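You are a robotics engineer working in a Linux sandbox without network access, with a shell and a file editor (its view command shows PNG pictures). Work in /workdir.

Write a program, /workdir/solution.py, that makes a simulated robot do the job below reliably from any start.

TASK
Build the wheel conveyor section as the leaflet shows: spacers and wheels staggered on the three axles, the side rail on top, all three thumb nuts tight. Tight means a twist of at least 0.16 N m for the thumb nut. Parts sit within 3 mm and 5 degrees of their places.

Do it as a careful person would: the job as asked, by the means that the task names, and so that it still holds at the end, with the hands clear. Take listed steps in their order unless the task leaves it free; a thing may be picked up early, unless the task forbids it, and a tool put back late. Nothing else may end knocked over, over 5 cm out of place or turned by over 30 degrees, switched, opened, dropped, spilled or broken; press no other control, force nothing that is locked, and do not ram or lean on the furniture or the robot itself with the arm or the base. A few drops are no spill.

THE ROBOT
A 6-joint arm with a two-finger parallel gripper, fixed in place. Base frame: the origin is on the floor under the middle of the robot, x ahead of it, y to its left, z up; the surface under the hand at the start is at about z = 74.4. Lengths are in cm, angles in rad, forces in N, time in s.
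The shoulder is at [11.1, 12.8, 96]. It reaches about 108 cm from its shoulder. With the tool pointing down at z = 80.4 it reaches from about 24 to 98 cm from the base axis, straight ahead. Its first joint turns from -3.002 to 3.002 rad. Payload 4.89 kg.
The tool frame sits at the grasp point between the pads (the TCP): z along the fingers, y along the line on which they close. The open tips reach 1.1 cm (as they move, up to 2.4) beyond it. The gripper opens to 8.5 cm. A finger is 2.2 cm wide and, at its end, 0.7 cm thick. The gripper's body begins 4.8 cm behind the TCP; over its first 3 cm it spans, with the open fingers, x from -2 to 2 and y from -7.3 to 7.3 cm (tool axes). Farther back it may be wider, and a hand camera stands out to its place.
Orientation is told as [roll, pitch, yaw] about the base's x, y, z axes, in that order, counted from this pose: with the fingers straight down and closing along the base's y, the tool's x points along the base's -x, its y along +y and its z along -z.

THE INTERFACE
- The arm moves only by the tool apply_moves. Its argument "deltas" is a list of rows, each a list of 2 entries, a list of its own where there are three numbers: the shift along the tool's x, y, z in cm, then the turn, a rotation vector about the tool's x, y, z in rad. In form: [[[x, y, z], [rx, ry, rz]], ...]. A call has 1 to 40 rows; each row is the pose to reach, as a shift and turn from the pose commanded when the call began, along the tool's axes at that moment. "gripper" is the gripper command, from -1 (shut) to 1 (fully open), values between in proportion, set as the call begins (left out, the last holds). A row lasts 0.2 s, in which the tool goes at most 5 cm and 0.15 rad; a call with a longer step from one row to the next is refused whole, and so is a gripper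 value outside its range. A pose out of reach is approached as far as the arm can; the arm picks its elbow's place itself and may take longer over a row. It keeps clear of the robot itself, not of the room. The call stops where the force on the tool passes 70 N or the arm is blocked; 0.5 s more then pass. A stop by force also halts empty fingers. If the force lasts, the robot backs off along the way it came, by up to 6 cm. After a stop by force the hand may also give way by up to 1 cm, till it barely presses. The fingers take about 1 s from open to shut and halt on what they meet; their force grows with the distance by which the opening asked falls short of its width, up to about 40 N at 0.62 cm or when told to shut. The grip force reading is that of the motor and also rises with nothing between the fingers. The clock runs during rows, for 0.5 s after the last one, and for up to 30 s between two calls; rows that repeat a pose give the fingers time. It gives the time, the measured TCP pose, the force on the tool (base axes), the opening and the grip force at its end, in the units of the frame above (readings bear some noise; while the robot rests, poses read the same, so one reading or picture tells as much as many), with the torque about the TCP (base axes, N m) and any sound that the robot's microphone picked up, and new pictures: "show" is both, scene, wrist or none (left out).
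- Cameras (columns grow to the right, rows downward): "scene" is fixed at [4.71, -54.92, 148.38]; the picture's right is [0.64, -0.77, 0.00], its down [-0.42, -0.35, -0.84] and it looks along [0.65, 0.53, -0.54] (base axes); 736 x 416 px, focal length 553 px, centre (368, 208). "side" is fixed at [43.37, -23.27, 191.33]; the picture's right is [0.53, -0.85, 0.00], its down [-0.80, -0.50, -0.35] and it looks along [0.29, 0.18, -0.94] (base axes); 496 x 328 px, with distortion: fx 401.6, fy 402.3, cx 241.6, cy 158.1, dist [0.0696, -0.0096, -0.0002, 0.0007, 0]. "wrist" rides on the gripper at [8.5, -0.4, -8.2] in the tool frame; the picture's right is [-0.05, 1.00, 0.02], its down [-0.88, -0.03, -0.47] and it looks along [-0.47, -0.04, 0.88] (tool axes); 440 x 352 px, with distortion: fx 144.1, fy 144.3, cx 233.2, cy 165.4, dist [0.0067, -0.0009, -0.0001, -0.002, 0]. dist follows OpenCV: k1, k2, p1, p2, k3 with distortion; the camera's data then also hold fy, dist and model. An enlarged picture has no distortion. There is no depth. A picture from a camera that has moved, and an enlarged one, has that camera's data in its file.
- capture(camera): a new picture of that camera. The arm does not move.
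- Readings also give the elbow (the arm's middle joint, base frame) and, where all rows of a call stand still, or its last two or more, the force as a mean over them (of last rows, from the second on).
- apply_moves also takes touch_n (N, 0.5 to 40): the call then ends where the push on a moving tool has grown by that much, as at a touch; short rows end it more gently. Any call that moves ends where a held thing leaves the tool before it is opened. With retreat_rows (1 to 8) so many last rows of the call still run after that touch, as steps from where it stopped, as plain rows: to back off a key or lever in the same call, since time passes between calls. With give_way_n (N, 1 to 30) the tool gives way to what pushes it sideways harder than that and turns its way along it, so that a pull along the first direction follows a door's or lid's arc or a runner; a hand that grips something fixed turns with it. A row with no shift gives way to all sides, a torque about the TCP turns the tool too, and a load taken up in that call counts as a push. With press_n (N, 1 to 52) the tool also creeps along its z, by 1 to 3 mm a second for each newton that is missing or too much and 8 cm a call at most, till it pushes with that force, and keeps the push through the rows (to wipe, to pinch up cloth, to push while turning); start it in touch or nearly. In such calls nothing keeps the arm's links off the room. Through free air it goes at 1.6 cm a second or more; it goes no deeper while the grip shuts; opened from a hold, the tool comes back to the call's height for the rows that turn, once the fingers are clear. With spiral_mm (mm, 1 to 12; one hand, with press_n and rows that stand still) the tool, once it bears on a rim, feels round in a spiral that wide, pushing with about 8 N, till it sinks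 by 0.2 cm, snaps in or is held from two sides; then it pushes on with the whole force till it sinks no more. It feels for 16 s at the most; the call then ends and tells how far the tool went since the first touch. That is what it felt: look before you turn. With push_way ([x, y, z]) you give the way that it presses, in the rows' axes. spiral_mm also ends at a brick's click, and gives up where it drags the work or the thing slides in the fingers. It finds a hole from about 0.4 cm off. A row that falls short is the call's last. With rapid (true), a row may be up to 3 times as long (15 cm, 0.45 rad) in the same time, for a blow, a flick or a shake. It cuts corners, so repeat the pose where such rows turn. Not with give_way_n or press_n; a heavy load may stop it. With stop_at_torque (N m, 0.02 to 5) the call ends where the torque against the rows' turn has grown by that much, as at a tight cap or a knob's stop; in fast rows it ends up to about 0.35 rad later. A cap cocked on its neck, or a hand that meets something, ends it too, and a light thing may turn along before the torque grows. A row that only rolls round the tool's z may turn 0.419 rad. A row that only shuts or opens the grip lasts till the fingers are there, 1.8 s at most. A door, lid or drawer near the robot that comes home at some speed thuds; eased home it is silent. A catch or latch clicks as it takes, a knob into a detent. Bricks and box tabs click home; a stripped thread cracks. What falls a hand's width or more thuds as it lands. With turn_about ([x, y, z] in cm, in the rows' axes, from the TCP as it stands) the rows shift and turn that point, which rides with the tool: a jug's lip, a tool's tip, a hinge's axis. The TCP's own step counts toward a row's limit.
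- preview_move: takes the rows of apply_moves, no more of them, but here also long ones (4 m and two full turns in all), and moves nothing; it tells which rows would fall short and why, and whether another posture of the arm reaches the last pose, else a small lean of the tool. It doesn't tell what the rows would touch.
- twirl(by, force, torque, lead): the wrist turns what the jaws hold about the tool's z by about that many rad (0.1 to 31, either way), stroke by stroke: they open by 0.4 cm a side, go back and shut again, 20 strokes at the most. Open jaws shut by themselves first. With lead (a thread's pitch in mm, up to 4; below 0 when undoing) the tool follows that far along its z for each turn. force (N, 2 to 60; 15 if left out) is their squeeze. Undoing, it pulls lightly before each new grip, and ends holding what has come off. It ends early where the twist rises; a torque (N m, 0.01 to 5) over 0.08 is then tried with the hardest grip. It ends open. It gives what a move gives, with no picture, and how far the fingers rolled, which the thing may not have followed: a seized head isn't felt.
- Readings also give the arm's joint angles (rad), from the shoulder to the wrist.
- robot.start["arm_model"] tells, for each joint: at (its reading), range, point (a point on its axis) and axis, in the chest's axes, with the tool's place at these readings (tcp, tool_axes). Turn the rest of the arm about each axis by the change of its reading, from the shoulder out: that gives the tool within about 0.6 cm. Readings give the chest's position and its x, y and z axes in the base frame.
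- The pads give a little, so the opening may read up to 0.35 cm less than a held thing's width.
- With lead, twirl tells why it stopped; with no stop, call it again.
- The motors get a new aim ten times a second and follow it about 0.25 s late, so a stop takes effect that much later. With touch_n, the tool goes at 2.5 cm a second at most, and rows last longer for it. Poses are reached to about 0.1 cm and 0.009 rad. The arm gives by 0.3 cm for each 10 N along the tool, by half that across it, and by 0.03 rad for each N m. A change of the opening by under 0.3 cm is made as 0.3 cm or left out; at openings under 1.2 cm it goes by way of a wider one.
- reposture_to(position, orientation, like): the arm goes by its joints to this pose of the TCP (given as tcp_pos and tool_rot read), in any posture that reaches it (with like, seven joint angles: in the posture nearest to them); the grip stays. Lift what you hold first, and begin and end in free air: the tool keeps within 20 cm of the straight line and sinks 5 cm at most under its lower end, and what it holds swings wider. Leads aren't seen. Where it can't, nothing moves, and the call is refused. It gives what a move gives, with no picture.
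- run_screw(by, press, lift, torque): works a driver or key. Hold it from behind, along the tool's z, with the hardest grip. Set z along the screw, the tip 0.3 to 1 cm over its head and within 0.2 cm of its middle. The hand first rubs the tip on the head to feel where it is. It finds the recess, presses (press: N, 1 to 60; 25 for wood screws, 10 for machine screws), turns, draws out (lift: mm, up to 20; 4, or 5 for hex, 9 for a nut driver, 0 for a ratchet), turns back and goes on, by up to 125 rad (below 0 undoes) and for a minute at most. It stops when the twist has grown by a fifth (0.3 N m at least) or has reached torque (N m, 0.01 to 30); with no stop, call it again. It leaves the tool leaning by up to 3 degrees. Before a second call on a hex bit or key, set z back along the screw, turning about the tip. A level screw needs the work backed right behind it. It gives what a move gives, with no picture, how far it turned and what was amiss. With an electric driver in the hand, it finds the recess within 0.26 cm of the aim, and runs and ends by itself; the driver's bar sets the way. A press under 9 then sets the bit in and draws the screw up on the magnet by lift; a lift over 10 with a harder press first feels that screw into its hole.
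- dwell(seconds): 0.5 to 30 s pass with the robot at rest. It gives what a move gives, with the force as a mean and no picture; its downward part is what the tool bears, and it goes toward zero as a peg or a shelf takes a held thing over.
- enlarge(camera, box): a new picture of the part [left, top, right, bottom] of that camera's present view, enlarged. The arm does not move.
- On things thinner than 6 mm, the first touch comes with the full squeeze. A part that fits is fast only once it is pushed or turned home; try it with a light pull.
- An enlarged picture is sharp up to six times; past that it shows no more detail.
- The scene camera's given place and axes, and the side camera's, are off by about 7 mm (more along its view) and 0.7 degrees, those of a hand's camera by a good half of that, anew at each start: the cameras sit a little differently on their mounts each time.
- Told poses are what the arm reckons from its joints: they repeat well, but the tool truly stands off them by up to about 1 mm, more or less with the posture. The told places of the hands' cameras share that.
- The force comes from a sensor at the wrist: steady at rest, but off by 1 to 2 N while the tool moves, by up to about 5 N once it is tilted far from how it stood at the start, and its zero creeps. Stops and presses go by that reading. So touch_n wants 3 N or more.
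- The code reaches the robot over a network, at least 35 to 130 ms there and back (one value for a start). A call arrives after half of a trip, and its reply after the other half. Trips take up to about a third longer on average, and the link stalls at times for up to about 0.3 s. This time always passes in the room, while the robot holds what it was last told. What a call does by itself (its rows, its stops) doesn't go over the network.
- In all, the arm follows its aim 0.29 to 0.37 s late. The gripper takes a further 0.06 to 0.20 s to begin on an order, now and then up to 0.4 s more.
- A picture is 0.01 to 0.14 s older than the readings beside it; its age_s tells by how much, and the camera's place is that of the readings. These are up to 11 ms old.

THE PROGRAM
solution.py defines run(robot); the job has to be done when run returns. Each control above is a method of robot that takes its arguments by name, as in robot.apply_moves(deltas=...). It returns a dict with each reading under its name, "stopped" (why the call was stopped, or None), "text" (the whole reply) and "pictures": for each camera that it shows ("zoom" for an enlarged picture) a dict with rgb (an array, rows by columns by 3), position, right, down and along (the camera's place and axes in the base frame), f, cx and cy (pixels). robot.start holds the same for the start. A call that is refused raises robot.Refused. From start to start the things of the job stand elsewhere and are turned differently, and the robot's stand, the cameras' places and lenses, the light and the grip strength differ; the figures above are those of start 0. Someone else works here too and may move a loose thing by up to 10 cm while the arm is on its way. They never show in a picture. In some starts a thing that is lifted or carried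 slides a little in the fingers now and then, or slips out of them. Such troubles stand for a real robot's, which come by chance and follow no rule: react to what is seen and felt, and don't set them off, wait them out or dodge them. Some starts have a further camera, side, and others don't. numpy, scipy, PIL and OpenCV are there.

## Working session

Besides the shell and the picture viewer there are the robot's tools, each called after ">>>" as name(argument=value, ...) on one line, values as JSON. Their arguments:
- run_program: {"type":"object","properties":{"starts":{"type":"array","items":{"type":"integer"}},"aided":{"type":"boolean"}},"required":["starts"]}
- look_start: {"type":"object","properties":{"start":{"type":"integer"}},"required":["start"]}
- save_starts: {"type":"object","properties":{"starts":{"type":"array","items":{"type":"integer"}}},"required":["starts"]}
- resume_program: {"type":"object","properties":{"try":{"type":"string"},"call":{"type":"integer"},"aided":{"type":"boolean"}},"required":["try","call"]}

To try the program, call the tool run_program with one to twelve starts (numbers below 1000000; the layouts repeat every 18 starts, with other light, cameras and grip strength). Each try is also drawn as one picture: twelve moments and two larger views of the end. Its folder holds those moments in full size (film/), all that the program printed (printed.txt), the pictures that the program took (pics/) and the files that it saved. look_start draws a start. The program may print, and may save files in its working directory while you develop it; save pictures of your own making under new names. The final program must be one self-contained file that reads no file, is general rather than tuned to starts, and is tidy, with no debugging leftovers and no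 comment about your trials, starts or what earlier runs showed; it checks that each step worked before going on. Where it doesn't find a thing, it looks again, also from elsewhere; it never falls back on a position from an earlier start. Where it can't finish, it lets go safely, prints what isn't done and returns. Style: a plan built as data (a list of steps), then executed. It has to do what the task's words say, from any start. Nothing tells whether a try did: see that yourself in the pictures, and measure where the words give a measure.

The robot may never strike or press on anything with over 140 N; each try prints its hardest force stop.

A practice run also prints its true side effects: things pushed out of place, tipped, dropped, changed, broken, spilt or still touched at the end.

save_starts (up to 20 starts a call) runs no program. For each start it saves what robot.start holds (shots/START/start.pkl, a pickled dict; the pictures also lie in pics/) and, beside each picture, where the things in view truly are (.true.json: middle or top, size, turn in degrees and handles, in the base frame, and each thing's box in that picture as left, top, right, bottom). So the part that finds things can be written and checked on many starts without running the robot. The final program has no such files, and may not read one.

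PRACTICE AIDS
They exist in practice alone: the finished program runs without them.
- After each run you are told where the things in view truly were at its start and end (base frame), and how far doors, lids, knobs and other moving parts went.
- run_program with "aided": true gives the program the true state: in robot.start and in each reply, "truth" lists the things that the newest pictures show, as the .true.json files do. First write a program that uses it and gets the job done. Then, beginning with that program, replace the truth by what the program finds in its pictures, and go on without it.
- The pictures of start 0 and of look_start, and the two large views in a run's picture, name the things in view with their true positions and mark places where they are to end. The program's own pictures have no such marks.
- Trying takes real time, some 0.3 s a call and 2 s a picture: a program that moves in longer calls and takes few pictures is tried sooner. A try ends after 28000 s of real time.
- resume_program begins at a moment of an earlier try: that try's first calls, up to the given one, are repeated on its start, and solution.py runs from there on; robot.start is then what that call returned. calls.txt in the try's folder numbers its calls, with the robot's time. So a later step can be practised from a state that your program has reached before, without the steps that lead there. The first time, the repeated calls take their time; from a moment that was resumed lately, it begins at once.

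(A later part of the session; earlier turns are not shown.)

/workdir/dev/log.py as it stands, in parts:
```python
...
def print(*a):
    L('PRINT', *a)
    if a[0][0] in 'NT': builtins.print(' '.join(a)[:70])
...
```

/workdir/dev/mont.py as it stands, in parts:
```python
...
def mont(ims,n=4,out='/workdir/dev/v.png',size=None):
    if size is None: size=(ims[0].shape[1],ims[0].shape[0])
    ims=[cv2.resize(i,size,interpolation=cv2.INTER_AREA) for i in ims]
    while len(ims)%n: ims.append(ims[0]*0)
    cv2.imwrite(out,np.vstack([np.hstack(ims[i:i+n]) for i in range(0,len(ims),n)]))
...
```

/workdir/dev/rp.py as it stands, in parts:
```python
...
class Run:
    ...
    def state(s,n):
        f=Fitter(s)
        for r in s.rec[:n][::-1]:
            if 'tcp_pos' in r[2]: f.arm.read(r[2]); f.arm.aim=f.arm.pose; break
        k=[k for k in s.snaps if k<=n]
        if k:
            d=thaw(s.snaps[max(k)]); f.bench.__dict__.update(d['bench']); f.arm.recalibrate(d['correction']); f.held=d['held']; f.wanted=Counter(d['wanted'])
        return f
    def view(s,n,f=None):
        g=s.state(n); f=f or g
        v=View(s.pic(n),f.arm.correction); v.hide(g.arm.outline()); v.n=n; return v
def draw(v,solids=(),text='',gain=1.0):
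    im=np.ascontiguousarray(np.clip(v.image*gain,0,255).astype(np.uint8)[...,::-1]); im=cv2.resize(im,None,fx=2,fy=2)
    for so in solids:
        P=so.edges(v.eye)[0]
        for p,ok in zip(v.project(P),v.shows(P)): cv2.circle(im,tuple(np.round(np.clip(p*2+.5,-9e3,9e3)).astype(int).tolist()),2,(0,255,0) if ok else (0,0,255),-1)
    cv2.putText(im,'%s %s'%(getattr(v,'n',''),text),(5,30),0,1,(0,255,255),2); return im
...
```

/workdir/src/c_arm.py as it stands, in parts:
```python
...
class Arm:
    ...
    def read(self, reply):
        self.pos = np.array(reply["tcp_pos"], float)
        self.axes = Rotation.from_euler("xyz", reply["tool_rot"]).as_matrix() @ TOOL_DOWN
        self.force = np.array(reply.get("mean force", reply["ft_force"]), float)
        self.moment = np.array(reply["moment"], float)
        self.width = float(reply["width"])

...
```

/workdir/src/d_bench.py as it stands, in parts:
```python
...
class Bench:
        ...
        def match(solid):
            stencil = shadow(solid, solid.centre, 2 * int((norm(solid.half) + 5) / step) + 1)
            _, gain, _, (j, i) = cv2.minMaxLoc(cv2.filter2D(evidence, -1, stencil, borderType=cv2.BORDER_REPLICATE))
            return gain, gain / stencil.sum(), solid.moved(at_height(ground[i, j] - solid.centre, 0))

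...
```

```bash
cd /workdir && for s in 49 50 51 52 53 54 55 56 57 58 59 60; do echo "== $s"; grep -E "PRINT|on_axle.*None|study|DROP|END" runs/020_start$s/log.txt | grep -v injected | cut -c1-190; done
```

```text
== 49
[123 p79 t141] DROP long spacer [-11.2   -5.31  21.28]
[174 p95 t233] DROP short spacer [ 4.72 -6.45 21.7 ]
[402 p141 t643] PRINT put a short spacer on the middle axle (layer 5): the short spacer no longer lies as it did
[411 p143 t657] PRINT put a short spacer on the middle axle (layer 5): the fingers didn't close on the short spacer
[424 p146 t681] DROP short spacer [-3.97 -2.47 25.27]
[454 p151 t742] PRINT put a long spacer on the left axle (layer 5): the long spacer had to be pushed into the open first
[476 p160 t792]    study [86.1  58.81 75.63] <long spacer [87.03 59.82 75.53] ax[-0.81 -0.59 -0.  ] s1.072 q0.88>
[481 p160 t817] PRINT put a long spacer on the left axle (layer 5): the long spacer had to be pushed into the open first
[486 p162 t828] PRINT put a long spacer on the left axle (layer 5): no long spacer lies where it can be taken
[490 p163 t832] PRINT put a long spacer on the left axle (layer 5): no long spacer lies where it can be taken
[494 p164 t837] PRINT put a long spacer on the left axle (layer 5): no long spacer lies where it can be taken
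[496 p164 t843] PRINT Not done: put a long spacer on the left axle (layer 5); put the side rail on top; set a thumb nut on the right axle; tighten the right thumb nut; set a thumb nut on the
[496 p164 t843] END real 610 cpu 45
== 50
[151 p90 t198] DROP short spacer [-4.22  6.86 16.59]
[187 p97 t270] DROP wheel [-10.63   3.16  24.76]
[212 p106 t320]    study [42.38 18.9  75.11] <wheel [42.01 19.98 76.24] ax[ 0.41 -0.14  0.9 ] s1.063 q0.93>
[257 p116 t410] DROP wheel [18.26  5.59 17.08]
[279 p123 t455] PRINT put a wheel on the left axle (layer 2): a pose was out of reach
[298 p130 t496] PRINT put a wheel on the left axle (layer 2): a pose was out of reach
[318 p138 t536] PRINT put a wheel on the left axle (layer 2): a pose was out of reach
[337 p145 t577] PRINT put a wheel on the left axle (layer 2): a pose was out of reach
[356 p152 t618] PRINT put a wheel on the left axle (layer 2): a pose was out of reach
[375 p159 t659] PRINT put a wheel on the left axle (layer 2): a pose was out of reach
[394 p166 t699] PRINT put a wheel on the left axle (layer 2): a pose was out of reach
[413 p173 t740] PRINT put a wheel on the left axle (layer 2): a pose was out of reach
[432 p180 t781] PRINT put a wheel on the left axle (layer 2): a pose was out of reach
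[452 p188 t821] PRINT put a wheel on the left axle (layer 2): a pose was out of reach
[720 p243 t1493] DROP thumb nut [ 2.61 -8.97 19.37]
[735 p246 t1519] PRINT set a thumb nut on the middle axle: the thumb nut has to be put down and taken another way
[795 p257 t1804] DROP thumb nut [-1.26  0.34 25.69]
[820 p266 t1855]    study [53.7  31.04 93.11] <thumb nut [53.13 30.43 92.76] ax[ 0.01 -0.   -1.  ] s1.063 q0.93>
[829 p268 t1878] PRINT set a thumb nut on the left axle: stopped in row 1: the held thing left the tool
[858 p280 t1935] PRINT set a thumb nut on the left axle: the fingers didn't close on the thumb nut
[869 p283 t1959] PRINT set a thumb nut on the left axle: stopped in row 3: the held thing left the tool
[881 p286 t1988] PRINT set a thumb nut on the left axle: the fingers didn't close on the thumb nut
[903 p295 t2036]    study [85.88 39.34 75.11] <thumb nut [86.63 39.83 75.33] ax[ 0.    0.01 -1.  ] s1.063 q0.93>
[903 p295 t2036] PRINT set a thumb nut on the left axle: no thumb nut lies where it can be taken
[925 p304 t2087]    study [85.88 39.34 75.11] <thumb nut [86.62 39.84 75.38] ax[ 0.01  0.01 -1.  ] s1.063 q0.93>
[925 p304 t2087] PRINT set a thumb nut on the left axle: no thumb nut lies where it can be taken
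[947 p313 t2138]    study [85.88 39.34 75.11] <thumb nut [86.63 39.83 75.33] ax[ 0.01  0.01 -1.  ] s1.063 q0.94>
[947 p313 t2138] PRINT set a thumb nut on the left axle: no thumb nut lies where it can be taken
[949 p313 t2148] PRINT Not done: set a thumb nut on the left axle; tighten the left thumb nut; check the whole section
[949 p313 t2148] END real 1325 cpu 85
== 51
[106 p80 t99] PRINT put a short spacer on the right axle (layer 1): the short spacer no longer lies as it did
[115 p82 t113] PRINT put a short spacer on the right axle (layer 1): the fingers didn't close on the short spacer
[128 p85 t135] DROP short spacer [-10.26  -8.14  17.2 ]
[154 p95 t184]    study [52.13 57.33 74.77] <short spacer [52.25 57.35 74.62] ax[-1.   -0.06  0.01] s1.049 q0.87>
[270 p117 t386] DROP wheel [ 3.91 -2.74 24.81]
[460 p249 t614] PRINT put a wheel on the left axle (layer 2): stopped in row 8: the held thing left the tool
[744 p403 t1007] PRINT put a wheel on the left axle (layer 4): no wheel lies where it can be taken
[922 p533 t1200] PRINT put a wheel on the left axle (layer 4): no wheel lies where it can be taken
[1015 p601 t1294] END real 1039 cpu 215
== 52
[188 p106 t239] DROP wheel [ 3.95 -7.52 18.15]
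[205 p109 t270] PRINT put a wheel on the right axle (layer 2): stopped in row 10: the held thing left the tool
[271 p120 t385] DROP wheel [14.84 -1.29 23.42]
[382 p146 t579] DROP wheel [-21.7    3.99  12.83]
[534 p173 t845] DROP side rail [11.31 -2.59 23.38]
[561 p184 t896]    study [61.98 31.4  79.8 ] <side rail [61.89 31.33 78.77] ax[0.12 0.07 0.99] s1.027 q0.33>
[567 p188 t905] PRINT put the side rail on top: no side rail lies where it can be taken
[572 p190 t914] PRINT put the side rail on top: no side rail lies where it can be taken
[577 p192 t918] PRINT put the side rail on top: no side rail lies where it can be taken
[579 p192 t924] PRINT Not done: put the side rail on top; set a thumb nut on the right axle; tighten the right thumb nut; set a thumb nut on the middle axle; tighten the middle thumb nut; se
[579 p192 t924] END real 670 cpu 59
== 53
[161 p84 t199] DROP short spacer [10.09 -3.57 22.26]
[195 p92 t262] DROP wheel [ 6.53  3.5  21.9 ]
[230 p99 t319] PRINT put a wheel on the middle axle (layer 2): stopped in row 10: the held thing left the tool
[263 p106 t382] DROP wheel [-2.55  0.27 21.85]
[393 p128 t605] PRINT put a wheel on the middle axle (layer 4): the wheel no longer lies as it did
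[406 p131 t627] PRINT put a wheel on the middle axle (layer 4): stopped in row 6: the held thing left the tool
[536 p161 t856] PRINT put a long spacer on the left axle (layer 5): stopped in row 15: the held thing left the tool
[567 p168 t913] PRINT put the side rail on top: stopped in row 8: the held thing left the tool
[598 p175 t970] DROP thumb nut [-3.08  2.47 22.03]
[865 p319 t1595] PRINT set a thumb nut on the left axle: no thumb nut lies where it can be taken
[1044 p450 t1780] PRINT set a thumb nut on the left axle: no thumb nut lies where it can be taken
[1223 p581 t1968] PRINT set a thumb nut on the left axle: no thumb nut lies where it can be taken
[1225 p581 t1975] PRINT Not done: set a thumb nut on the left axle; tighten the left thumb nut; check the whole section
[1225 p581 t1975] END real 1541 cpu 153
== 54
[117 p84 t122] DROP short spacer [ 1.47  3.22 22.16]
[127 p86 t138] PRINT put a short spacer on the right axle (layer 1): the short spacer no longer lies as it did
[134 p88 t152] PRINT put a short spacer on the right axle (layer 1): the short spacer no longer lies as it did
[141 p90 t166] PRINT put a short spacer on the right axle (layer 1): the short spacer no longer lies as it did
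[148 p92 t179] PRINT put a short spacer on the right axle (layer 1): the short spacer no longer lies as it did
[155 p94 t193] PRINT put a short spacer on the right axle (layer 1): the short spacer no longer lies as it did
[162 p96 t207] PRINT put a short spacer on the right axle (layer 1): the short spacer no longer lies as it did
[169 p98 t221] PRINT put a short spacer on the right axle (layer 1): the short spacer no longer lies as it did
[176 p100 t235] PRINT put a short spacer on the right axle (layer 1): the short spacer no longer lies as it did
[183 p102 t249] PRINT put a short spacer on the right axle (layer 1): the short spacer no longer lies as it did
[190 p104 t262] PRINT put a short spacer on the right axle (layer 1): the short spacer no longer lies as it did
[197 p106 t276] PRINT put a short spacer on the right axle (layer 1): the short spacer no longer lies as it did
[199 p106 t281] PRINT Not done: put a short spacer on the right axle (layer 1); put a long spacer on the middle axle (layer 1); put a short spacer on the left axle (layer 1); put a wheel on 
[199 p106 t281] END real 256 cpu 52
== 55
[234 p106 t320] DROP wheel [ 6.66  1.98 24.98]
[247 p112 t333]   on_axle (10, None)
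[247 p112 t333] PRINT put a wheel on the left axle (layer 2): the wheel is not on the axle
[324 p128 t462] DROP long spacer [-6.67  1.67 26.29]
[384 p139 t570] DROP wheel [ 4.81  1.35 24.95]
[593 p277 t814] PRINT put a wheel on the left axle (layer 4): no wheel lies where it can be taken
[771 p407 t1014] PRINT put a wheel on the left axle (layer 4): no wheel lies where it can be taken
[949 p537 t1217] PRINT put a wheel on the left axle (layer 4): no wheel lies where it can be taken
[951 p537 t1224] PRINT Not done: put a wheel on the left axle (layer 4); put a long spacer on the right axle (layer 5); put a short spacer on the middle axle (layer 5); put a long spacer on 
[951 p537 t1224] END real 978 cpu 181
== 56
[115 p82 t126] DROP short spacer [-10.92 -10.42  13.19]
[358 p129 t566] DROP wheel [14.85  1.59 21.94]
[538 p260 t753] PRINT put a wheel on the left axle (layer 4): no wheel lies where it can be taken
[717 p393 t940] PRINT put a wheel on the left axle (layer 4): no wheel lies where it can be taken
[894 p524 t1124] PRINT put a wheel on the left axle (layer 4): no wheel lies where it can be taken
[896 p524 t1131] PRINT Not done: put a wheel on the left axle (layer 4); put a long spacer on the right axle (layer 5); put a short spacer on the middle axle (layer 5); put a long spacer on 
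[896 p524 t1131] END real 863 cpu 132
== 57
[195 p90 t261] DROP wheel [-5.87  4.69 22.14]
[381 p125 t590] DROP long spacer [-20.4   -6.01   9.46]
[406 p134 t639]    study [ 74.61 -37.6   74.49] <long spacer [ 74.59 -37.63  75.53] ax[-0.  0.  1.] s0.944 q0.86>
[433 p140 t690] DROP short spacer [-14.42   1.14  19.27]
[613 p270 t896] PRINT put a short spacer on the middle axle (layer 5): no short spacer lies where it can be taken
[790 p400 t1095] PRINT put a short spacer on the middle axle (layer 5): no short spacer lies where it can be taken
[967 p530 t1297] PRINT put a short spacer on the middle axle (layer 5): no short spacer lies where it can be taken
[969 p530 t1304] PRINT Not done: put a short spacer on the middle axle (layer 5); put a long spacer on the left axle (layer 5); put the side rail on top; set a thumb nut on the right axle; t
[969 p530 t1304] END real 1037 cpu 210
== 58
[102 p75 t106] PRINT put a short spacer on the right axle (layer 1): the short spacer no longer lies as it did
[112 p77 t123] DROP short spacer [ 4.32  2.53 22.02]
[287 p108 t419] DROP long spacer [ -3.07 -10.97  14.11]
[312 p117 t468]    study [67.11  0.92 74.39] <long spacer [67.16  0.87 75.59] ax[-0.  0.  1.] s0.984 q0.94>
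[340 p123 t524] DROP long spacer [ 0.81 -2.17 24.56]
[499 p154 t810] PRINT put the side rail on top: stopped in row 7: the held thing left the tool
[628 p175 t1366] DROP thumb nut [11.49  2.44 23.63]
[708 p198 t1656] PRINT check the whole section: a pose was out of reach
[714 p201 t1661] PRINT check the whole section: a pose was out of reach
[720 p204 t1666] PRINT check the whole section: a pose was out of reach
[726 p207 t1670] PRINT check the whole section: a pose was out of reach
[732 p210 t1675] PRINT check the whole section: a pose was out of reach
[738 p213 t1680] PRINT check the whole section: a pose was out of reach
[744 p216 t1685] PRINT check the whole section: a pose was out of reach
[750 p219 t1689] PRINT check the whole section: a pose was out of reach
[756 p222 t1694] PRINT check the whole section: a pose was out of reach
[762 p225 t1699] PRINT check the whole section: a pose was out of reach
[768 p228 t1704] PRINT check the whole section: a pose was out of reach
[774 p231 t1708] PRINT check the whole section: a pose was out of reach
[776 p231 t1714] PRINT Not done: check the whole section
[776 p231 t1714] END real 1109 cpu 45
== 59
[327 p131 t468] DROP wheel [-1.67 11.13 11.34]
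[397 p146 t591] DROP long spacer [-20.79   1.96  12.05]
[422 p155 t640]    study [ 65.24 -37.01  74.43] <long spacer [ 65.28 -37.06  75.54] ax[-0. -0.  1.] s0.957 q0.96>
[443 p160 t680] PRINT put a short spacer on the middle axle (layer 5): the short spacer no longer lies as it did
[482 p166 t745] DROP long spacer [-2.46  0.8  23.17]
[497 p169 t771] PRINT put a long spacer on the left axle (layer 5): the long spacer has to be put down and taken another way
[532 p176 t843] DROP side rail [ 8.36 -4.62 22.21]
[640 p195 t1312] DROP thumb nut [14.38  2.23 20.82]
[820 p326 t1491] PRINT set a thumb nut on the left axle: no thumb nut lies where it can be taken
[996 p456 t1667] PRINT set a thumb nut on the left axle: no thumb nut lies where it can be taken
[1172 p586 t1842] PRINT set a thumb nut on the left axle: no thumb nut lies where it can be taken
[1174 p586 t1849] PRINT Not done: set a thumb nut on the left axle; tighten the left thumb nut; check the whole section
[1174 p586 t1849] END real 1306 cpu 152
== 60
[120 p78 t127] DROP long spacer [-5.65 -4.23 20.01]
[378 p126 t566] DROP long spacer [-13.87  -2.49  19.91]
[394 p130 t588] PRINT put a long spacer on the right axle (layer 5): the long spacer has to be put down and taken another way
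[445 p138 t678] DROP short spacer [-14.53  -0.49  19.02]
[470 p147 t726]    study [ 75.87 -18.65  75.67] <short spacer [ 75.84 -18.57  75.46] ax[ 0.18 -0.98  0.01] s0.950 q0.85>
[556 p161 t878] DROP thumb nut [ 1.31 -4.22 20.65]
[597 p177 t957] PRINT set a thumb nut on the right axle: the thumb nut has to be put down and taken another way
[650 p186 t1190] DROP thumb nut [13.01  6.7  16.02]
[780 p233 t1662] PRINT The conveyor section is built and its thumb nuts are tight.
[780 p233 t1662] END real 1053 cpu 43
```

```bash
cd /workdir && show(){ echo "== $1"; awk -F'[[ ]' -v a=$2 -v b=$3 '$2>=a && $2<=b' runs/020_start$1/log.txt | cut -c1-200; }; show 49 398 420; show 51 102 122; show 58 98 110; show 54 117 136; show 53 388 402; show 50 257 300
```

```text
== 49
[399 p140 t637]   on_axle (3, (array([ 0.05, -0.04, -0.1 ]), 0.76))
[399 p140 t637] STEP put a short spacer on the middle axle (layer 5)
[399 p140 t637]   choose (<short spacer [87.95 32.25 75.59] ax[0.2  0.98 0.  ] s1.072 q1.00>, 'yaw 0.66 tilt 0.64', 3.5)
[402 p141 t643]   refit <short spacer [88.02 32.16 75.59] ax[0.26 0.97 0.  ] s1.072 q0.42>
[402 p141 t643] PRINT put a short spacer on the middle axle (layer 5): the short spacer no longer lies as it did
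[403 p141 t644]   choose (<short spacer [88.07 32.36 75.39] ax[0. 0. 1.] s1.072 q0.95>, 'yaw 0.00 tilt 0.00', 3.5)
[406 p142 t648]   refit <short spacer [88.08 32.32 75.39] ax[0. 0. 1.] s1.072 q0.99>
[408 p143 t652]   refit <short spacer [87.43 32.41 75.39] ax[0. 0. 1.] s1.072 q0.24>
[409 p143 t654]    closed 0.0 1.9300187857991418 [0. 0. 1.]
[411 p143 t657] PRINT put a short spacer on the middle axle (layer 5): the fingers didn't close on the short spacer
[415 p144 t663]   glance ({}, [<long spacer [83.79 57.37 75.59] ax[0.82 0.57 0.  ] s1.072 q0.91>])
[415 p144 t663]   choose (<short spacer [88.41 40.2  75.38] ax[0. 0. 1.] s1.072 q0.97>, 'yaw 0.00 tilt 0.16', 3.5)
[418 p145 t669]   refit <short spacer [88.41 40.17 75.38] ax[0. 0. 1.] s1.072 q0.99>
[420 p146 t672]   refit <short spacer [88.39 40.14 75.38] ax[0. 0. 1.] s1.072 q0.99>
== 51
[103 p79 t89]   look_around ({}, 19, [<short spacer [44.12 58.42 74.71] ax[ 0.55 -0.84  0.  ] s1.049 q0.88>])
[103 p79 t89] STEP put a short spacer on the right axle (layer 1)
[103 p79 t89]   choose (<short spacer [44.12 58.42 74.71] ax[ 0.55 -0.84  0.  ] s1.049 q0.88>, 'yaw -0.29 tilt 0.48', 3.1)
[106 p80 t99]   refit <short spacer [43.9  58.13 74.71] ax[ 0.56 -0.83  0.  ] s1.049 q0.40>
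[106 p80 t99] PRINT put a short spacer on the right axle (layer 1): the short spacer no longer lies as it did
[107 p80 t100]   choose (<short spacer [44.25 58.72 74.5 ] ax[0. 0. 1.] s1.049 q0.94>, 'yaw 0.00 tilt 0.00', 3.5)
[110 p81 t104]   refit <short spacer [44.25 58.7  74.5 ] ax[0. 0. 1.] s1.049 q0.97>
[112 p82 t108]   refit <short spacer [43.77 58.79 74.5 ] ax[0. 0. 1.] s1.049 q0.13>
[113 p82 t109]    closed 0.0 1.8889862360002532 [0. 0. 1.]
[115 p82 t113] PRINT put a short spacer on the right axle (layer 1): the fingers didn't close on the short spacer
[119 p83 t119]   glance ({}, [])
[119 p83 t119]   choose (<short spacer [50.04 56.73 74.51] ax[0. 0. 1.] s1.049 q0.97>, 'yaw 0.26 tilt 0.00', 3.5)
[122 p84 t124]   refit <short spacer [50.01 56.74 74.51] ax[0. 0. 1.] s1.049 q0.98>
== 58
[99 p74 t91]   look_around ({}, 19, [<short spacer [49.04 29.39 74.57] ax[ 0.83 -0.56  0.  ] s0.984 q0.84>])
[99 p74 t91] STEP put a short spacer on the right axle (layer 1)
[99 p74 t91]   choose (<short spacer [49.04 29.39 74.57] ax[ 0.83 -0.56  0.  ] s0.984 q0.84>, 'yaw -0.60 tilt 0.64', 3.4)
[102 p75 t106]   refit <short spacer [49.08 29.5  74.57] ax[ 0.8 -0.6  0. ] s0.984 q0.46>
[102 p75 t106] PRINT put a short spacer on the right axle (layer 1): the short spacer no longer lies as it did
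[103 p75 t107]   choose (<short spacer [48.87 29.67 74.38] ax[0. 0. 1.] s0.984 q1.00>, 'yaw 0.00 tilt 0.00', 3.4)
[106 p76 t111]   refit <short spacer [48.82 29.68 74.38] ax[0. 0. 1.] s0.984 q0.94>
[108 p77 t115]   refit <short spacer [48.84 29.66 74.38] ax[0. 0. 1.] s0.984 q0.99>
[110 p77 t118]    closed 1.65 1.7707443326323349 [0. 0. 1.]
== 54
[117 p84 t122] DROP short spacer [ 1.47  3.22 22.16]
[118 p84 t123]     ['heard: thud']
[119 p84 t124] PRINT put a short spacer on the right axle (layer 1): injected drop
[124 p85 t130]   glance ({}, [])
[124 p85 t130]   choose (<short spacer [76.58  7.69 75.06] ax[0. 0. 1.] s0.981 q0.90>, 'yaw -0.00 tilt 0.64', 3.4)
[127 p86 t138]   refit <short spacer [77.39  7.7  75.06] ax[0. 0. 1.] s0.981 q0.39>
[127 p86 t138] PRINT put a short spacer on the right axle (layer 1): the short spacer no longer lies as it did
[131 p87 t144]   glance ({}, [])
[131 p87 t144]   choose (<short spacer [76.58  7.7  75.06] ax[0. 0. 1.] s0.981 q0.91>, 'yaw -0.00 tilt 0.64', 3.4)
[134 p88 t152]   refit <short spacer [77.37  7.7  75.06] ax[0. 0. 1.] s0.981 q0.38>
[134 p88 t152] PRINT put a short spacer on the right axle (layer 1): the short spacer no longer lies as it did
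== 53
[390 p127 t599]   on_axle (3, (array([ 0.03,  0.02, -0.12]), 0.89))
[390 p127 t599] STEP put a wheel on the middle axle (layer 4)
[390 p127 t599]   choose (<wheel [-26.35  85.85  73.8 ] ax[0. 0. 1.] s0.962 q0.91>, 'yaw 0.00 tilt 0.16', 6.2)
[393 p128 t605]   refit <wheel [-25.77  86.3   73.8 ] ax[0. 0. 1.] s0.962 q0.04>
[393 p128 t605] PRINT put a wheel on the middle axle (layer 4): the wheel no longer lies as it did
[397 p129 t611]   glance ({}, [])
[397 p129 t611]   choose (<wheel [-16.61  83.95  73.8 ] ax[0. 0. 1.] s0.962 q0.98>, 'yaw -0.00 tilt 0.00', 6.2)
[400 p130 t616]   refit <wheel [-16.6   83.94  73.8 ] ax[0. 0. 1.] s0.962 q0.99>
[402 p131 t620]   refit <wheel [-16.59  83.94  73.8 ] ax[0. 0. 1.] s0.962 q0.99>
== 50
[257 p116 t410] DROP wheel [18.26  5.59 17.08]
[258 p116 t411]     ['heard: thud']
[259 p116 t413] PRINT put a wheel on the left axle (layer 2): injected drop
[264 p117 t420]   glance ({'wheel': 1}, [])
[273 p121 t439]    search_near wheel [19.25 38.86 76.91]
[279 p123 t455] PRINT put a wheel on the left axle (layer 2): a pose was out of reach
[283 p124 t460]   glance ({'wheel': 1}, [])
[292 p128 t480]    search_near wheel [19.25 38.86 76.91]
[298 p130 t496] PRINT put a wheel on the left axle (layer 2): a pose was out of reach
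```

```bash
cd /workdir/dev && cat > t13.py <<'EOF'
from rp import *
ims=[]
for name,ns in (('020_start49',(415,470,490)),('020_start50',(886,899)),('020_start52',(541,550,558,560))):
    R=Run(name)
    for n in ns:
        n=max(c for c in R.calls if c<=n); f=R.state(n); v=R.view(n)
        ims.append(draw(v,f.bench.leaflet+f.bench.loose,name[-2:]))
mont(ims,3)
R=Run('020_start50')
for n in (277,278,279):
    print(R.rec[n-1][0], R.rec[n-1][2]['text'][:900]); print()
R=Run('020_start58')
print(R.rec[707][2]['text'][:900])
EOF
cat mont.py; python3 t13.py; grep inspect ../runs/020_start60/log.txt; grep inspect ../runs/020_start58/log.txt | head -4
```

```text
import sys,cv2,numpy as np,glob
def mont(ims,n=4,out='/workdir/dev/v.png',size=None):
    if size is None: size=(ims[0].shape[1],ims[0].shape[0])
    ims=[cv2.resize(i,size,interpolation=cv2.INTER_AREA) for i in ims]
    while len(ims)%n: ims.append(ims[0]*0)
    cv2.imwrite(out,np.vstack([np.hstack(ims[i:i+n]) for i in range(0,len(ims),n)]))
if __name__=='__main__':
    n=int(sys.argv[1]); ims=[]
    for f in sys.argv[2:]:
        im=cv2.imread(f); cv2.putText(im,f.split('/')[-1][:-4],(3,14),0,.5,(0,255,255),1); ims.append(im)
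    mont(ims,n)
apply_moves time_s: 453.3
tcp_pos: [11.25, 38.48, 99.57]
tool_rot: [0.0, 0.002, 0.044]
ft_force: [0.6, 0.6, 0.4]
moment: [-0.1, 0.08, 0.0]
width: 8.51
finger_force: 0.2
joint angles: [1.082, -0.246, 0.0, 2.168, 1.92, 1.571, 1.038]
elbow: [0.5, -8.81, 137.2]
joints allow a turn about the tool's z of: [1.92, -4.014]
chest position: [0.01, -0.01, 96.01]
chest axes: [[1.0, 0.0, 0.0], [0.0, 1.0, 0.0], [0.0, 0.0, 1.0]]

enlarge 5.94 times; it has an f, cx and cy of its own

apply_moves time_s: 455.1
tcp_pos: [12.48, 37.15, 99.55]
tool_rot: [0.002, 0.004, 0.283]
ft_force: [-0.2, 0.9, 0.2]
moment: [-0.14, -0.02, 0.0]
width: 8.51
finger_force: 0.1
joint angles: [1.033, -0.279, 0.0, 2.19, 1.911, 1.567, 0.75]
elbow: [-0.6, -9.71, 136.9]
out of reach, approached as far as the arm can: row 4 (row 4: the arm would meet the robot's body; short by 0.8 cm and 0.105 rad)
joints allow a turn about the tool's z of: [2.269, -3.665]
chest position: [0.01, -0.01, 96.01]
chest axes: [[1.0, 0.0, 0.0], [0.0, 1.0, 0.0], [0.0, 0.0, 1.0]]

time_s: 1656.1
tcp_pos: [47.18, -0.69, 85.74]
tool_rot: [-0.002, -0.632, 0.005]
ft_force: [-1.3, 0.7, -0.1]
moment: [-0.14, -0.14, -0.08]
width: 4.09
finger_force: 0.0
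joint angles: [-0.548, 0.134, 0.0, 2.772, 3.464, 1.257, -0.463]
elbow: [11.19, -2.4, 138.1]
out of reach, approached as far as the arm can: row 4 (row 4: the arm would meet the robot's body; short by 0.3 cm and 0.017 rad)
joints allow a turn about the tool's z of: [3.491, -2.443]
chest position: [0.03, -0.0, 96.0]
chest axes: [[1.0, 0.0, 0.0], [0.0, 1.0, 0.0], [0.0, 0.0, 1.0]]
[768 p225 t1651]    inspect [('short', 0.4), ('wheel', 0.94), ('long ', 0.12), ('wheel', 0.0), ('long ', 0.0)]
[769 p226 t1651]    inspect [('long ', 0.42), ('wheel', 0.59), ('long ', 0.29), ('wheel', 0.46), ('short', 0.6)]
[770 p227 t1651]    inspect [('short', 0.38), ('wheel', 0.6), ('long ', 0.48), ('wheel', 0.0), ('long ', 0.0)]
[772 p228 t1654]    inspect [('short', 0.33), ('wheel', 0.66), ('long ', 0.28), ('wheel', 0.5), ('long ', 0.55)]
[773 p229 t1654]    inspect [('long ', 0.35), ('wheel', 0.59), ('long ', 0.39), ('wheel', 0.58), ('short', 0.2)]
[774 p230 t1654]    inspect [('short', 0.28), ('wheel', 0.62), ('long ', 0.34), ('wheel', 0.51), ('long ', 0.78)]
[776 p231 t1656]    inspect [('short', 0.12), ('wheel', 0.56), ('long ', 0.62), ('wheel', 0.28), ('long ', 0.0)]
[777 p232 t1656]    inspect [('long ', 0.0), ('wheel', 0.0), ('long ', 0.0), ('wheel', 0.0), ('short', 0.0)]
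[778 p233 t1656]    inspect [('short', 0.1), ('wheel', 0.52), ('long ', 0.85), ('wheel', 0.46), ('long ', 0.42)]
[705 p196 t1654]    inspect [('short', 0.48), ('wheel', 0.69), ('long ', 0.38), ('wheel', 0.0), ('long ', 0.0)]
[706 p197 t1654]    inspect [('long ', 0.41), ('wheel', 0.58), ('long ', 0.34), ('wheel', 0.49), ('short', 0.66)]
[707 p198 t1654]    inspect [('short', 0.44), ('wheel', 0.69), ('long ', 0.38), ('wheel', 0.0), ('long ', 0.0)]
[711 p199 t1659]    inspect [('short', 0.48), ('wheel', 0.67), ('long ', 0.42), ('wheel', 0.0), ('long ', 0.0)]
```

View /workdir/dev/v.png

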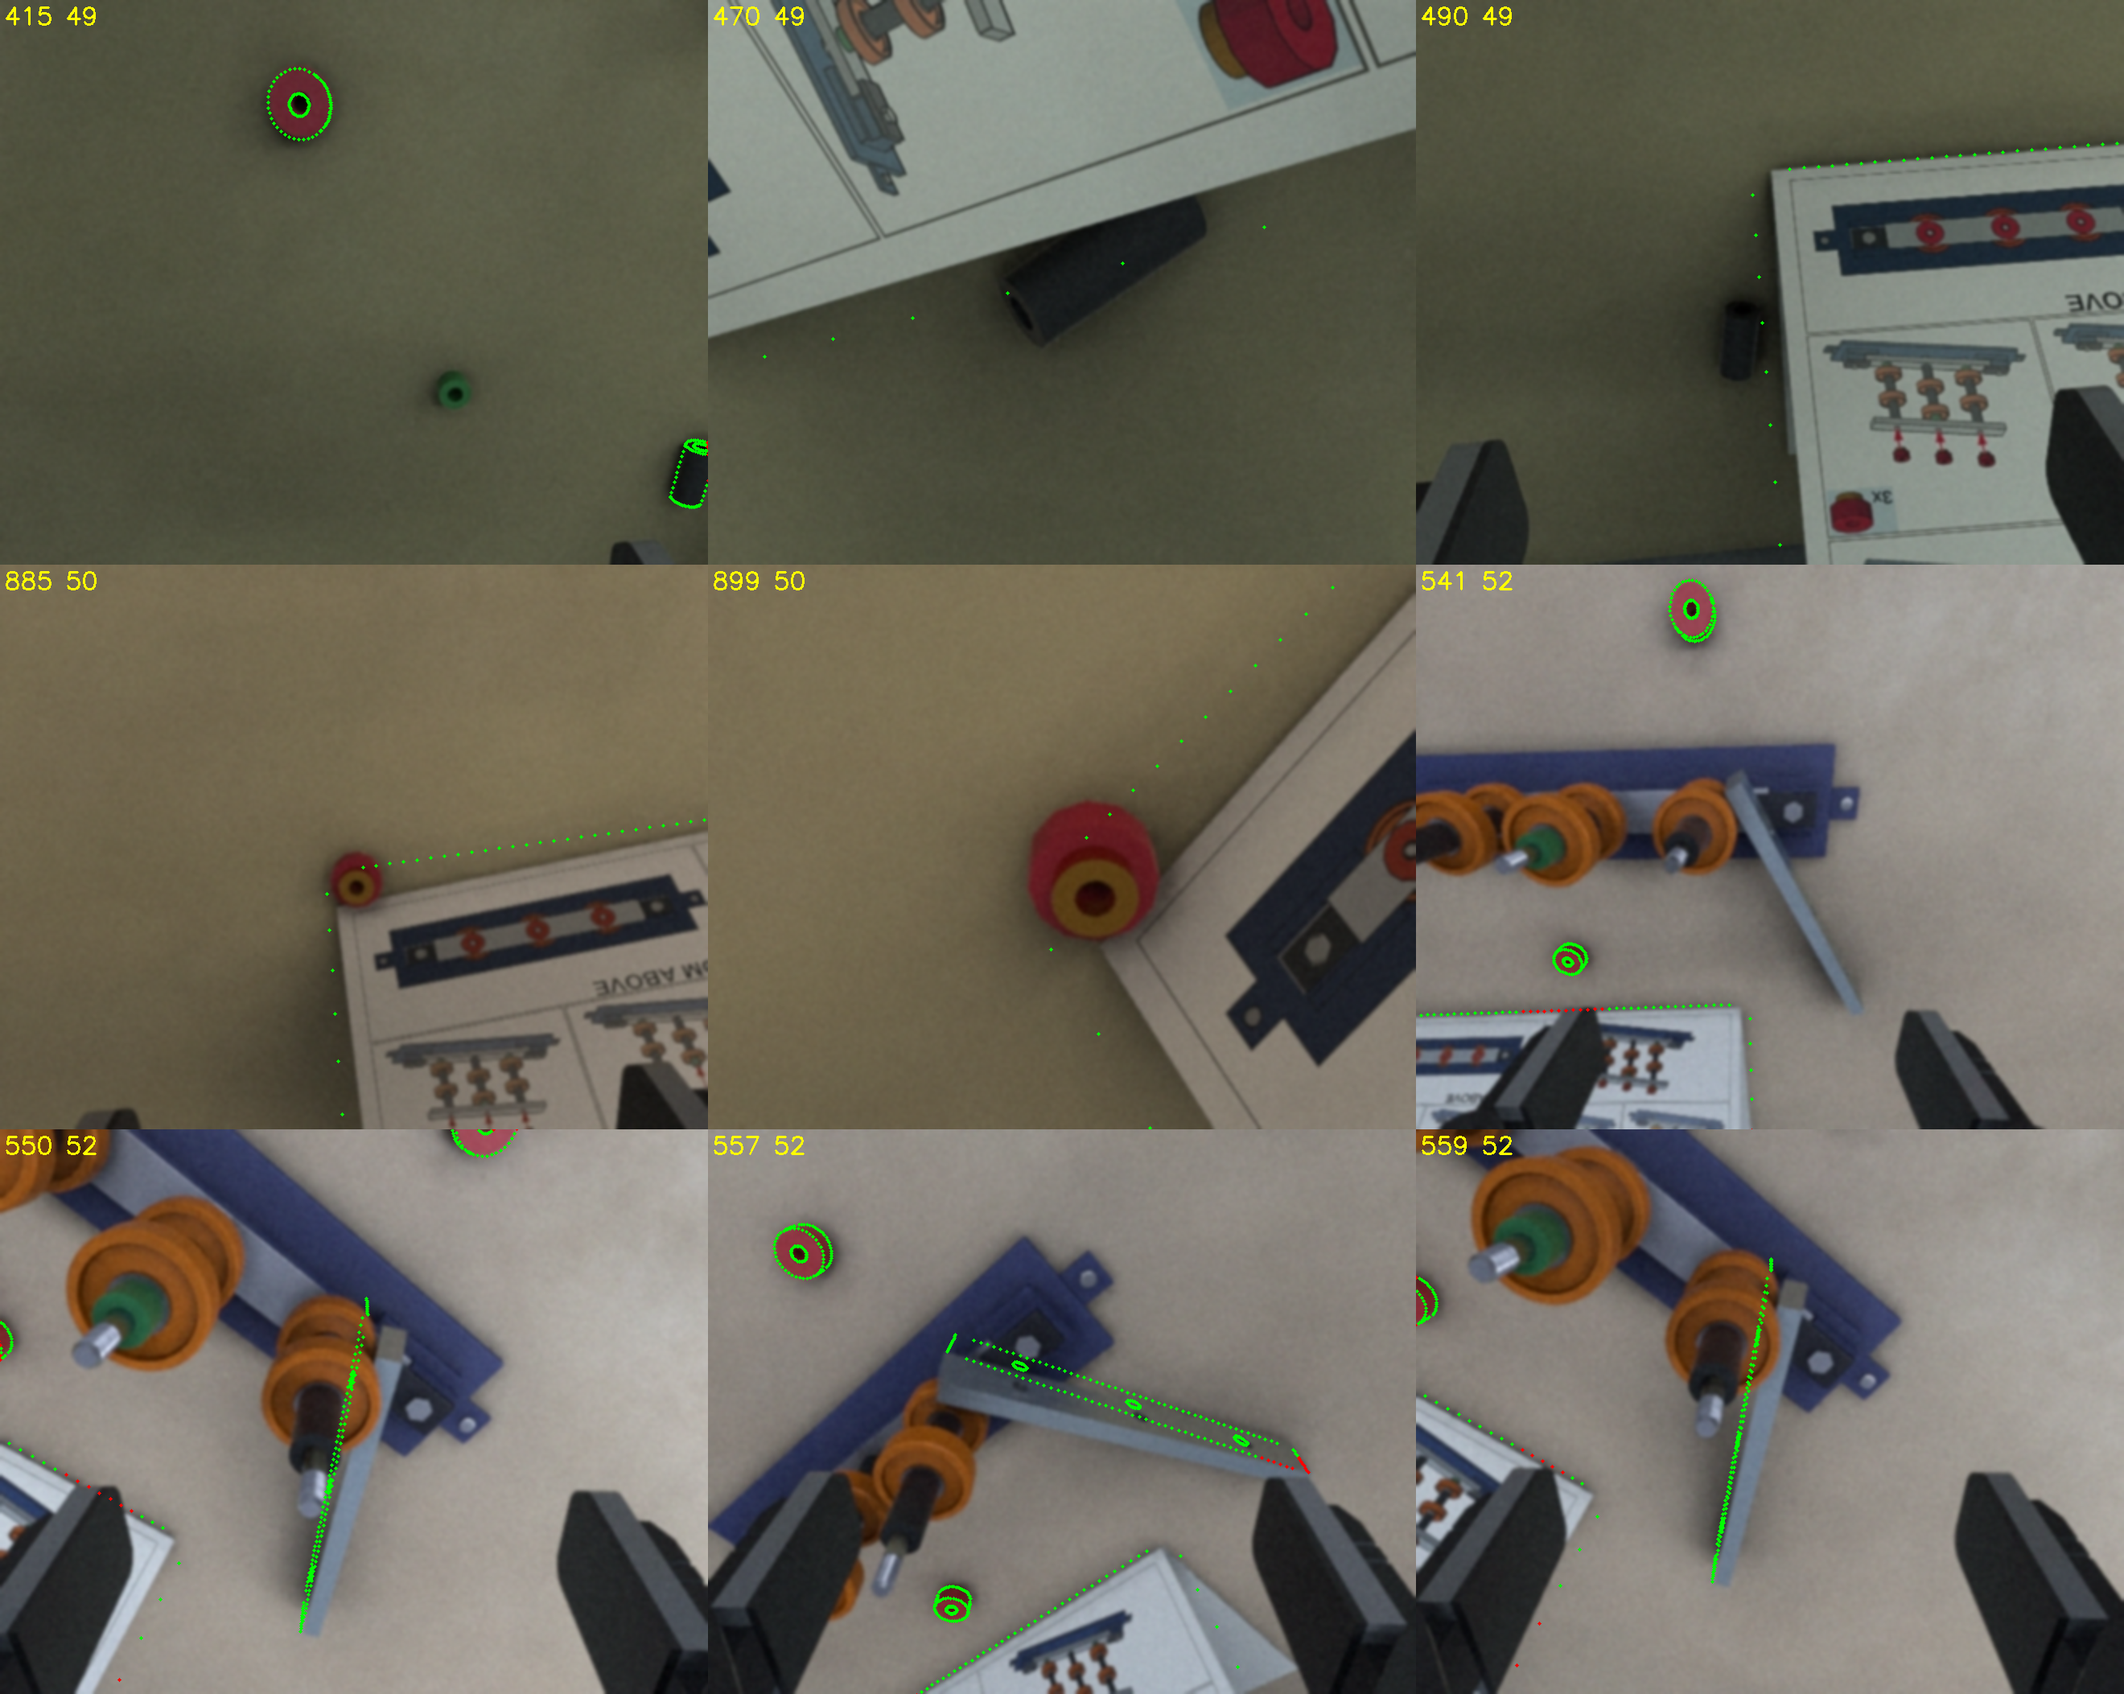

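```bash
cd /workdir/dev && cat > t14.py <<'EOF'
from rp import *
import re
for d in sorted(glob.glob('/workdir/runs/'+(sys.argv[1] if len(sys.argv)>1 else '0*'))):
    R=Run(os.path.basename(d)); lines=open(d+'/log.txt').read().splitlines()
    for i,l in enumerate(lines):
        if '   stop' in l and 'held thing' in l:
            n=int(re.match(r'\[(\d+)',l).group(1)); f=R.state(n)
            step=[x for x in lines[:i] if 'STEP' in x][-1].split('STEP')[1]
            nxt=[x for x in lines[i:] if 'STEP' in x]
            m=int(re.match(r'\[(\d+)',nxt[0]).group(1)) if nxt else -1
            print(os.path.basename(d),n,step[:28],(f.arm.pos-f.bench.origin)@f.bench.axes,R.rec[n-1][2]['stopped'][:18],'of',len(R.rec[n-1][1]['deltas']),'calls to next step',m-n, nxt[0].split('STEP')[1][:16] if nxt else '')
EOF
python3 t14.py; awk -F'[[ ]' '$2>=268 && $2<=480' ../runs/020_start51/log.txt | cut -c1-170;  awk -F'[[ ]' '$2>=820 && $2<=886' ../runs/020_start50/log.txt | cut -c1-170
```

```text
016_start26 424  set a thumb nut on the righ [10.33 -5.83 20.79] stopped in row 7:  of 16 calls to next step 40  tighten the rig
016_start30 425  put a wheel on the left axl [34.26  8.54  8.34] stopped in row 5:  of 18 calls to next step 24  put a long spac
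016_start32 131  put a long spacer on the mi [-2.17  4.93 20.18] stopped in row 11: of 26 calls to next step 81  put a short spa
016_start32 259  put a wheel on the middle a [-0.34  3.71 23.35] stopped in row 10: of 13 calls to next step 52  put a wheel on 
016_start32 437  put a wheel on the middle a [35.66  2.02  8.62] stopped in row 5:  of 20 calls to next step 31  put a wheel on 
019_start39 459  put a short spacer on the m [-6.67  2.81 21.08] stopped in row 14: of 23 calls to next step 26  put a long spac
019_start44 318  put a wheel on the right ax [32.81  5.05  4.79] stopped in row 1:  of 17 calls to next step 24  put a wheel on 
019_start44 645  set a thumb nut on the left [-38.05  23.85   6.36] stopped in row 19: of 19 calls to next step 38  tighten the lef
019_start47 346  put a long spacer on the mi [ 5.99  5.36 21.97] stopped in row 16: of 22 calls to next step 47  put a long spac
020_start50 828  set a thumb nut on the left [-3.36  0.72 20.31] stopped in row 1:  of 1 calls to next step 119  take the hand c
020_start50 868  set a thumb nut on the left [-22.42 -27.83   3.13] stopped in row 1:  of 1 calls to next step 79  take the hand c
020_start50 869  set a thumb nut on the left [-22.41 -27.85   4.08] stopped in row 3:  of 6 calls to next step 78  take the hand c
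020_start51 460  put a wheel on the left axl [15.34  6.08 20.55] stopped in row 8:  of 14 calls to next step 197  put a long spac
020_start52 205  put a wheel on the right ax [ 4.39 -6.07 20.37] stopped in row 10: of 26 calls to next step 30  put a wheel on 
020_start53 230  put a wheel on the middle a [ 0.18  1.88 21.97] stopped in row 10: of 12 calls to next step 24  put a wheel on 
020_start53 406  put a wheel on the middle a [20.21 -7.98  8.53] stopped in row 6:  of 17 calls to next step 51  put a wheel on 
020_start53 536  put a long spacer on the le [-14.33  -1.84  19.73] stopped in row 15: of 24 calls to next step 22  put the side ra
020_start53 567  put the side rail on top [21.39 -3.47  9.32] stopped in row 8:  of 24 calls to next step 22  set a thumb nut
020_start58 499  put the side rail on top [23.99 -4.7  17.69] stopped in row 7:  of 15 calls to next step 24  set a thumb nut
[268 p117 t380]    closed 4.99 5.0372966293340085 [0. 0. 1.]
[269 p117 t382]   take (<wheel [-0.1   0.    1.45] ax[ 0.  0. -1.] s1.051 q0.00>, 4.99)
[270 p117 t386] DROP wheel [ 3.91 -2.74 24.81]
[272 p117 t388] PRINT put a wheel on the left axle (layer 2): injected drop
[277 p118 t394]   glance ({'wheel': 1}, [<short spacer [52.25 57.35 74.62] ax[-1.   -0.06  0.01] s1.049 q0.87>])
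[286 p122 t412]    search_near wheel None
[298 p131 t422]   look_around ({'wheel': 1}, 13, [<short spacer [52.25 57.35 74.62] ax[-1.   -0.06  0.01] s1.049 q0.87>])
[310 p140 t434]   look_around ({'wheel': 1}, 13, [<short spacer [52.25 57.31 74.71] ax[1.   0.09 0.  ] s1.049 q0.96>])
[321 p149 t443]   look_around ({'wheel': 1}, 13, [<short spacer [52.25 57.31 74.71] ax[1.   0.09 0.  ] s1.049 q0.96>])
[332 p158 t452]   look_around ({'wheel': 1}, 13, [<short spacer [52.25 57.31 74.71] ax[1.   0.09 0.  ] s1.049 q0.96>])
[344 p167 t465]   look_around ({'wheel': 1}, 13, [<short spacer [52.25 57.35 74.71] ax[1.   0.08 0.  ] s1.049 q1.00>])
[355 p176 t474]   look_around ({'wheel': 1}, 13, [<short spacer [52.25 57.35 74.71] ax[1.   0.08 0.  ] s1.049 q1.00>])
[366 p185 t486]   look_around ({'wheel': 1}, 13, [<short spacer [52.25 57.35 74.71] ax[1.   0.08 0.  ] s1.049 q1.00>])
[377 p194 t496]   look_around ({'wheel': 1}, 13, [<short spacer [52.25 57.35 74.71] ax[1.   0.08 0.  ] s1.049 q1.00>])
[388 p203 t508]   look_around ({'wheel': 1}, 13, [<short spacer [52.2  57.21 74.71] ax[0.99 0.11 0.  ] s1.049 q0.88>])
[399 p212 t516]   look_around ({'wheel': 1}, 13, [<short spacer [52.17 57.33 74.71] ax[1.   0.09 0.  ] s1.049 q0.90>])
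[410 p221 t527]   look_around ({'wheel': 1}, 13, [<short spacer [52.17 57.33 74.71] ax[1.   0.09 0.  ] s1.049 q0.90>])
[421 p230 t537]   look_around ({'wheel': 1}, 13, [<short spacer [52.17 57.39 74.71] ax[1.  0.1 0. ] s1.049 q0.83>])
[432 p239 t552]   look_around ({'wheel': 1}, 13, [<short spacer [52.25 57.16 74.71] ax[1.   0.08 0.  ] s1.049 q0.85>])
[441 p243 t574]    search_near wheel None
[451 p247 t596]    search_near wheel None
[451 p247 t596]   choose (<wheel [11.15 62.25 74.61] ax[0. 0. 1.] s1.049 q0.95>, 'yaw 0.00 tilt 0.00', 6.6)
[454 p248 t603]   refit <wheel [11.12 62.29 74.61] ax[0. 0. 1.] s1.049 q0.99>
[456 p249 t607]   refit <wheel [11.12 62.3  74.61] ax[0. 0. 1.] s1.049 q0.99>
[458 p249 t610]    closed 5.05 5.0372966293340085 [0. 0. 1.]
[459 p249 t612]   take (<wheel [0.05 0.   1.6 ] ax[ 0.  0. -1.] s1.048 q0.00>, 5.05)
[460 p249 t614]    stop stopped in row 8: the held thing left the tool; th [21.28, 62.28, 94.32] [-0.1, -0.6, -0.2] 1.8
[460 p249 t614]     ['heard: thud']
[460 p249 t614] PRINT put a wheel on the left axle (layer 2): stopped in row 8: the held thing left the tool
[462 p249 t622]    stop stopped in row 18: the force on the tool changed b [4.22, 58.52, 76.16] [-0.1, -0.4, 0.9] 0.0
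[467 p250 t630]   glance ({'wheel': 1}, [<short spacer [52.25 57.16 74.71] ax[1.   0.08 0.  ] s1.049 q0.85>])
[476 p254 t648]    search_near wheel None
[820 p266 t1855]    study [53.7  31.04 93.11] <thumb nut [53.13 30.43 92.76] ax[ 0.01 -0.   -1.  ] s1.063 q0.93>
[820 p266 t1855]   choose (<thumb nut [53.13 30.43 92.76] ax[ 0.01 -0.   -1.  ] s1.063 q0.93>, 'yaw -1.05 tilt 0.80', 4.5)
[824 p267 t1868]   refit <thumb nut [53.2  30.4  92.76] ax[ 0.01 -0.   -1.  ] s1.063 q0.92>
[826 p268 t1872]   refit <thumb nut [53.36 30.41 92.76] ax[ 0.01 -0.   -1.  ] s1.063 q0.97>
[828 p268 t1874]    stop stopped in row 1: the held thing left the tool; th [51.26, 31.02, 94.72] [1.2, -0.5, 0.2] 0.0
[828 p268 t1874]     ['heard: thud']
[829 p268 t1878] PRINT set a thumb nut on the left axle: stopped in row 1: the held thing left the tool
[833 p269 t1885]   glance ({'thumb nut': 1}, [])
[842 p273 t1904]    search_near thumb nut None
[850 p278 t1914]   look_around ({}, 1, [<thumb nut [84.98 36.73 75.42] ax[ 0.  0. -1.] s1.063 q0.83>])
[850 p278 t1914]   choose (<thumb nut [84.98 36.73 75.42] ax[ 0.  0. -1.] s1.063 q0.83>, 'yaw 0.26 tilt 0.80', 4.5)
[853 p279 t1925]   refit <thumb nut [84.92 36.77 75.42] ax[ 0.  0. -1.] s1.063 q0.87>
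[855 p280 t1929]   refit <thumb nut [84.86 36.66 75.42] ax[ 0.  0. -1.] s1.063 q0.79>
[856 p280 t1932]    closed 0.0 2.932726743162708 [0. 0. 1.]
[858 p280 t1935] PRINT set a thumb nut on the left axle: the fingers didn't close on the thumb nut
[862 p281 t1942]   glance ({}, [<thumb nut [85.66 38.15 75.42] ax[ 0.  0. -1.] s1.063 q0.93>])
[862 p281 t1942]   choose (<thumb nut [85.66 38.15 75.42] ax[ 0.  0. -1.] s1.063 q0.93>, 'yaw -2.62 tilt 0.80', 4.5)
[865 p282 t1952]   refit <thumb nut [85.71 38.17 75.42] ax[ 0.  0. -1.] s1.063 q0.93>
[867 p283 t1956]   refit <thumb nut [85.72 38.18 75.42] ax[ 0.  0. -1.] s1.063 q0.99>
[868 p283 t1958]    stop stopped in row 1: the held thing left the tool; th [85.18, 36.29, 77.54] [-0.1, 0.7, 1.2] 0.0
[869 p283 t1959]    stop stopped in row 3: the held thing left the tool; th [85.18, 36.31, 78.49] [-0.1, 0.4, 0.8] 0.0
[869 p283 t1959] PRINT set a thumb nut on the left axle: stopped in row 3: the held thing left the tool
[873 p284 t1970]   glance ({}, [<thumb nut [86.18 39.34 75.42] ax[ 0.  0. -1.] s1.063 q0.92>])
[873 p284 t1970]   choose (<thumb nut [86.18 39.34 75.42] ax[ 0.  0. -1.] s1.063 q0.92>, 'yaw 0.26 tilt 0.80', 4.5)
[876 p285 t1976]   refit <thumb nut [86.1  39.26 75.42] ax[ 0.  0. -1.] s1.063 q0.80>
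[878 p286 t1980]   refit <thumb nut [86.08 39.2  75.42] ax[ 0.  0. -1.] s1.063 q0.93>
[879 p286 t1982]    closed 0.0 2.932726743162708 [-0.37 -0.34  0.86]
[881 p286 t1988] PRINT set a thumb nut on the left axle: the fingers didn't close on the thumb nut
[885 p287 t1995]   glance ({'thumb nut': 1}, [])
```

```bash
cd /workdir/dev && cat > t13.py <<'EOF'
from rp import *
ims=[]
R=Run('020_start51')
for n in (277,279,283):
    n=max(c for c in R.calls if c<=n); f=R.state(n); v=R.view(n)
    ims.append(draw(v,f.bench.leaflet+f.bench.loose))
fs=sorted(glob.glob(R.dir+'/film/*'))
print(fs)
ims+=[cv2.imread(fs[k]) for k in (5,7,-1)]
mont(ims,3,size=(660,480))
EOF
python3 t13.py
```

```text
['/workdir/runs/020_start51/film/00_0s.png', '/workdir/runs/020_start51/film/01_37s.png', '/workdir/runs/020_start51/film/02_82s.png', '/workdir/runs/020_start51/film/03_128s.png', '/workdir/runs/020_start51/film/04_194s.png', '/workdir/runs/020_start51/film/05_304s.png', '/workdir/runs/020_start51/film/06_426s.png', '/workdir/runs/020_start51/film/07_659s.png', '/workdir/runs/020_start51/film/08_772s.png', '/workdir/runs/020_start51/film/09_905s.png', '/workdir/runs/020_start51/film/10_1115s.png', '/workdir/runs/020_start51/film/11_1301s.png']
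```

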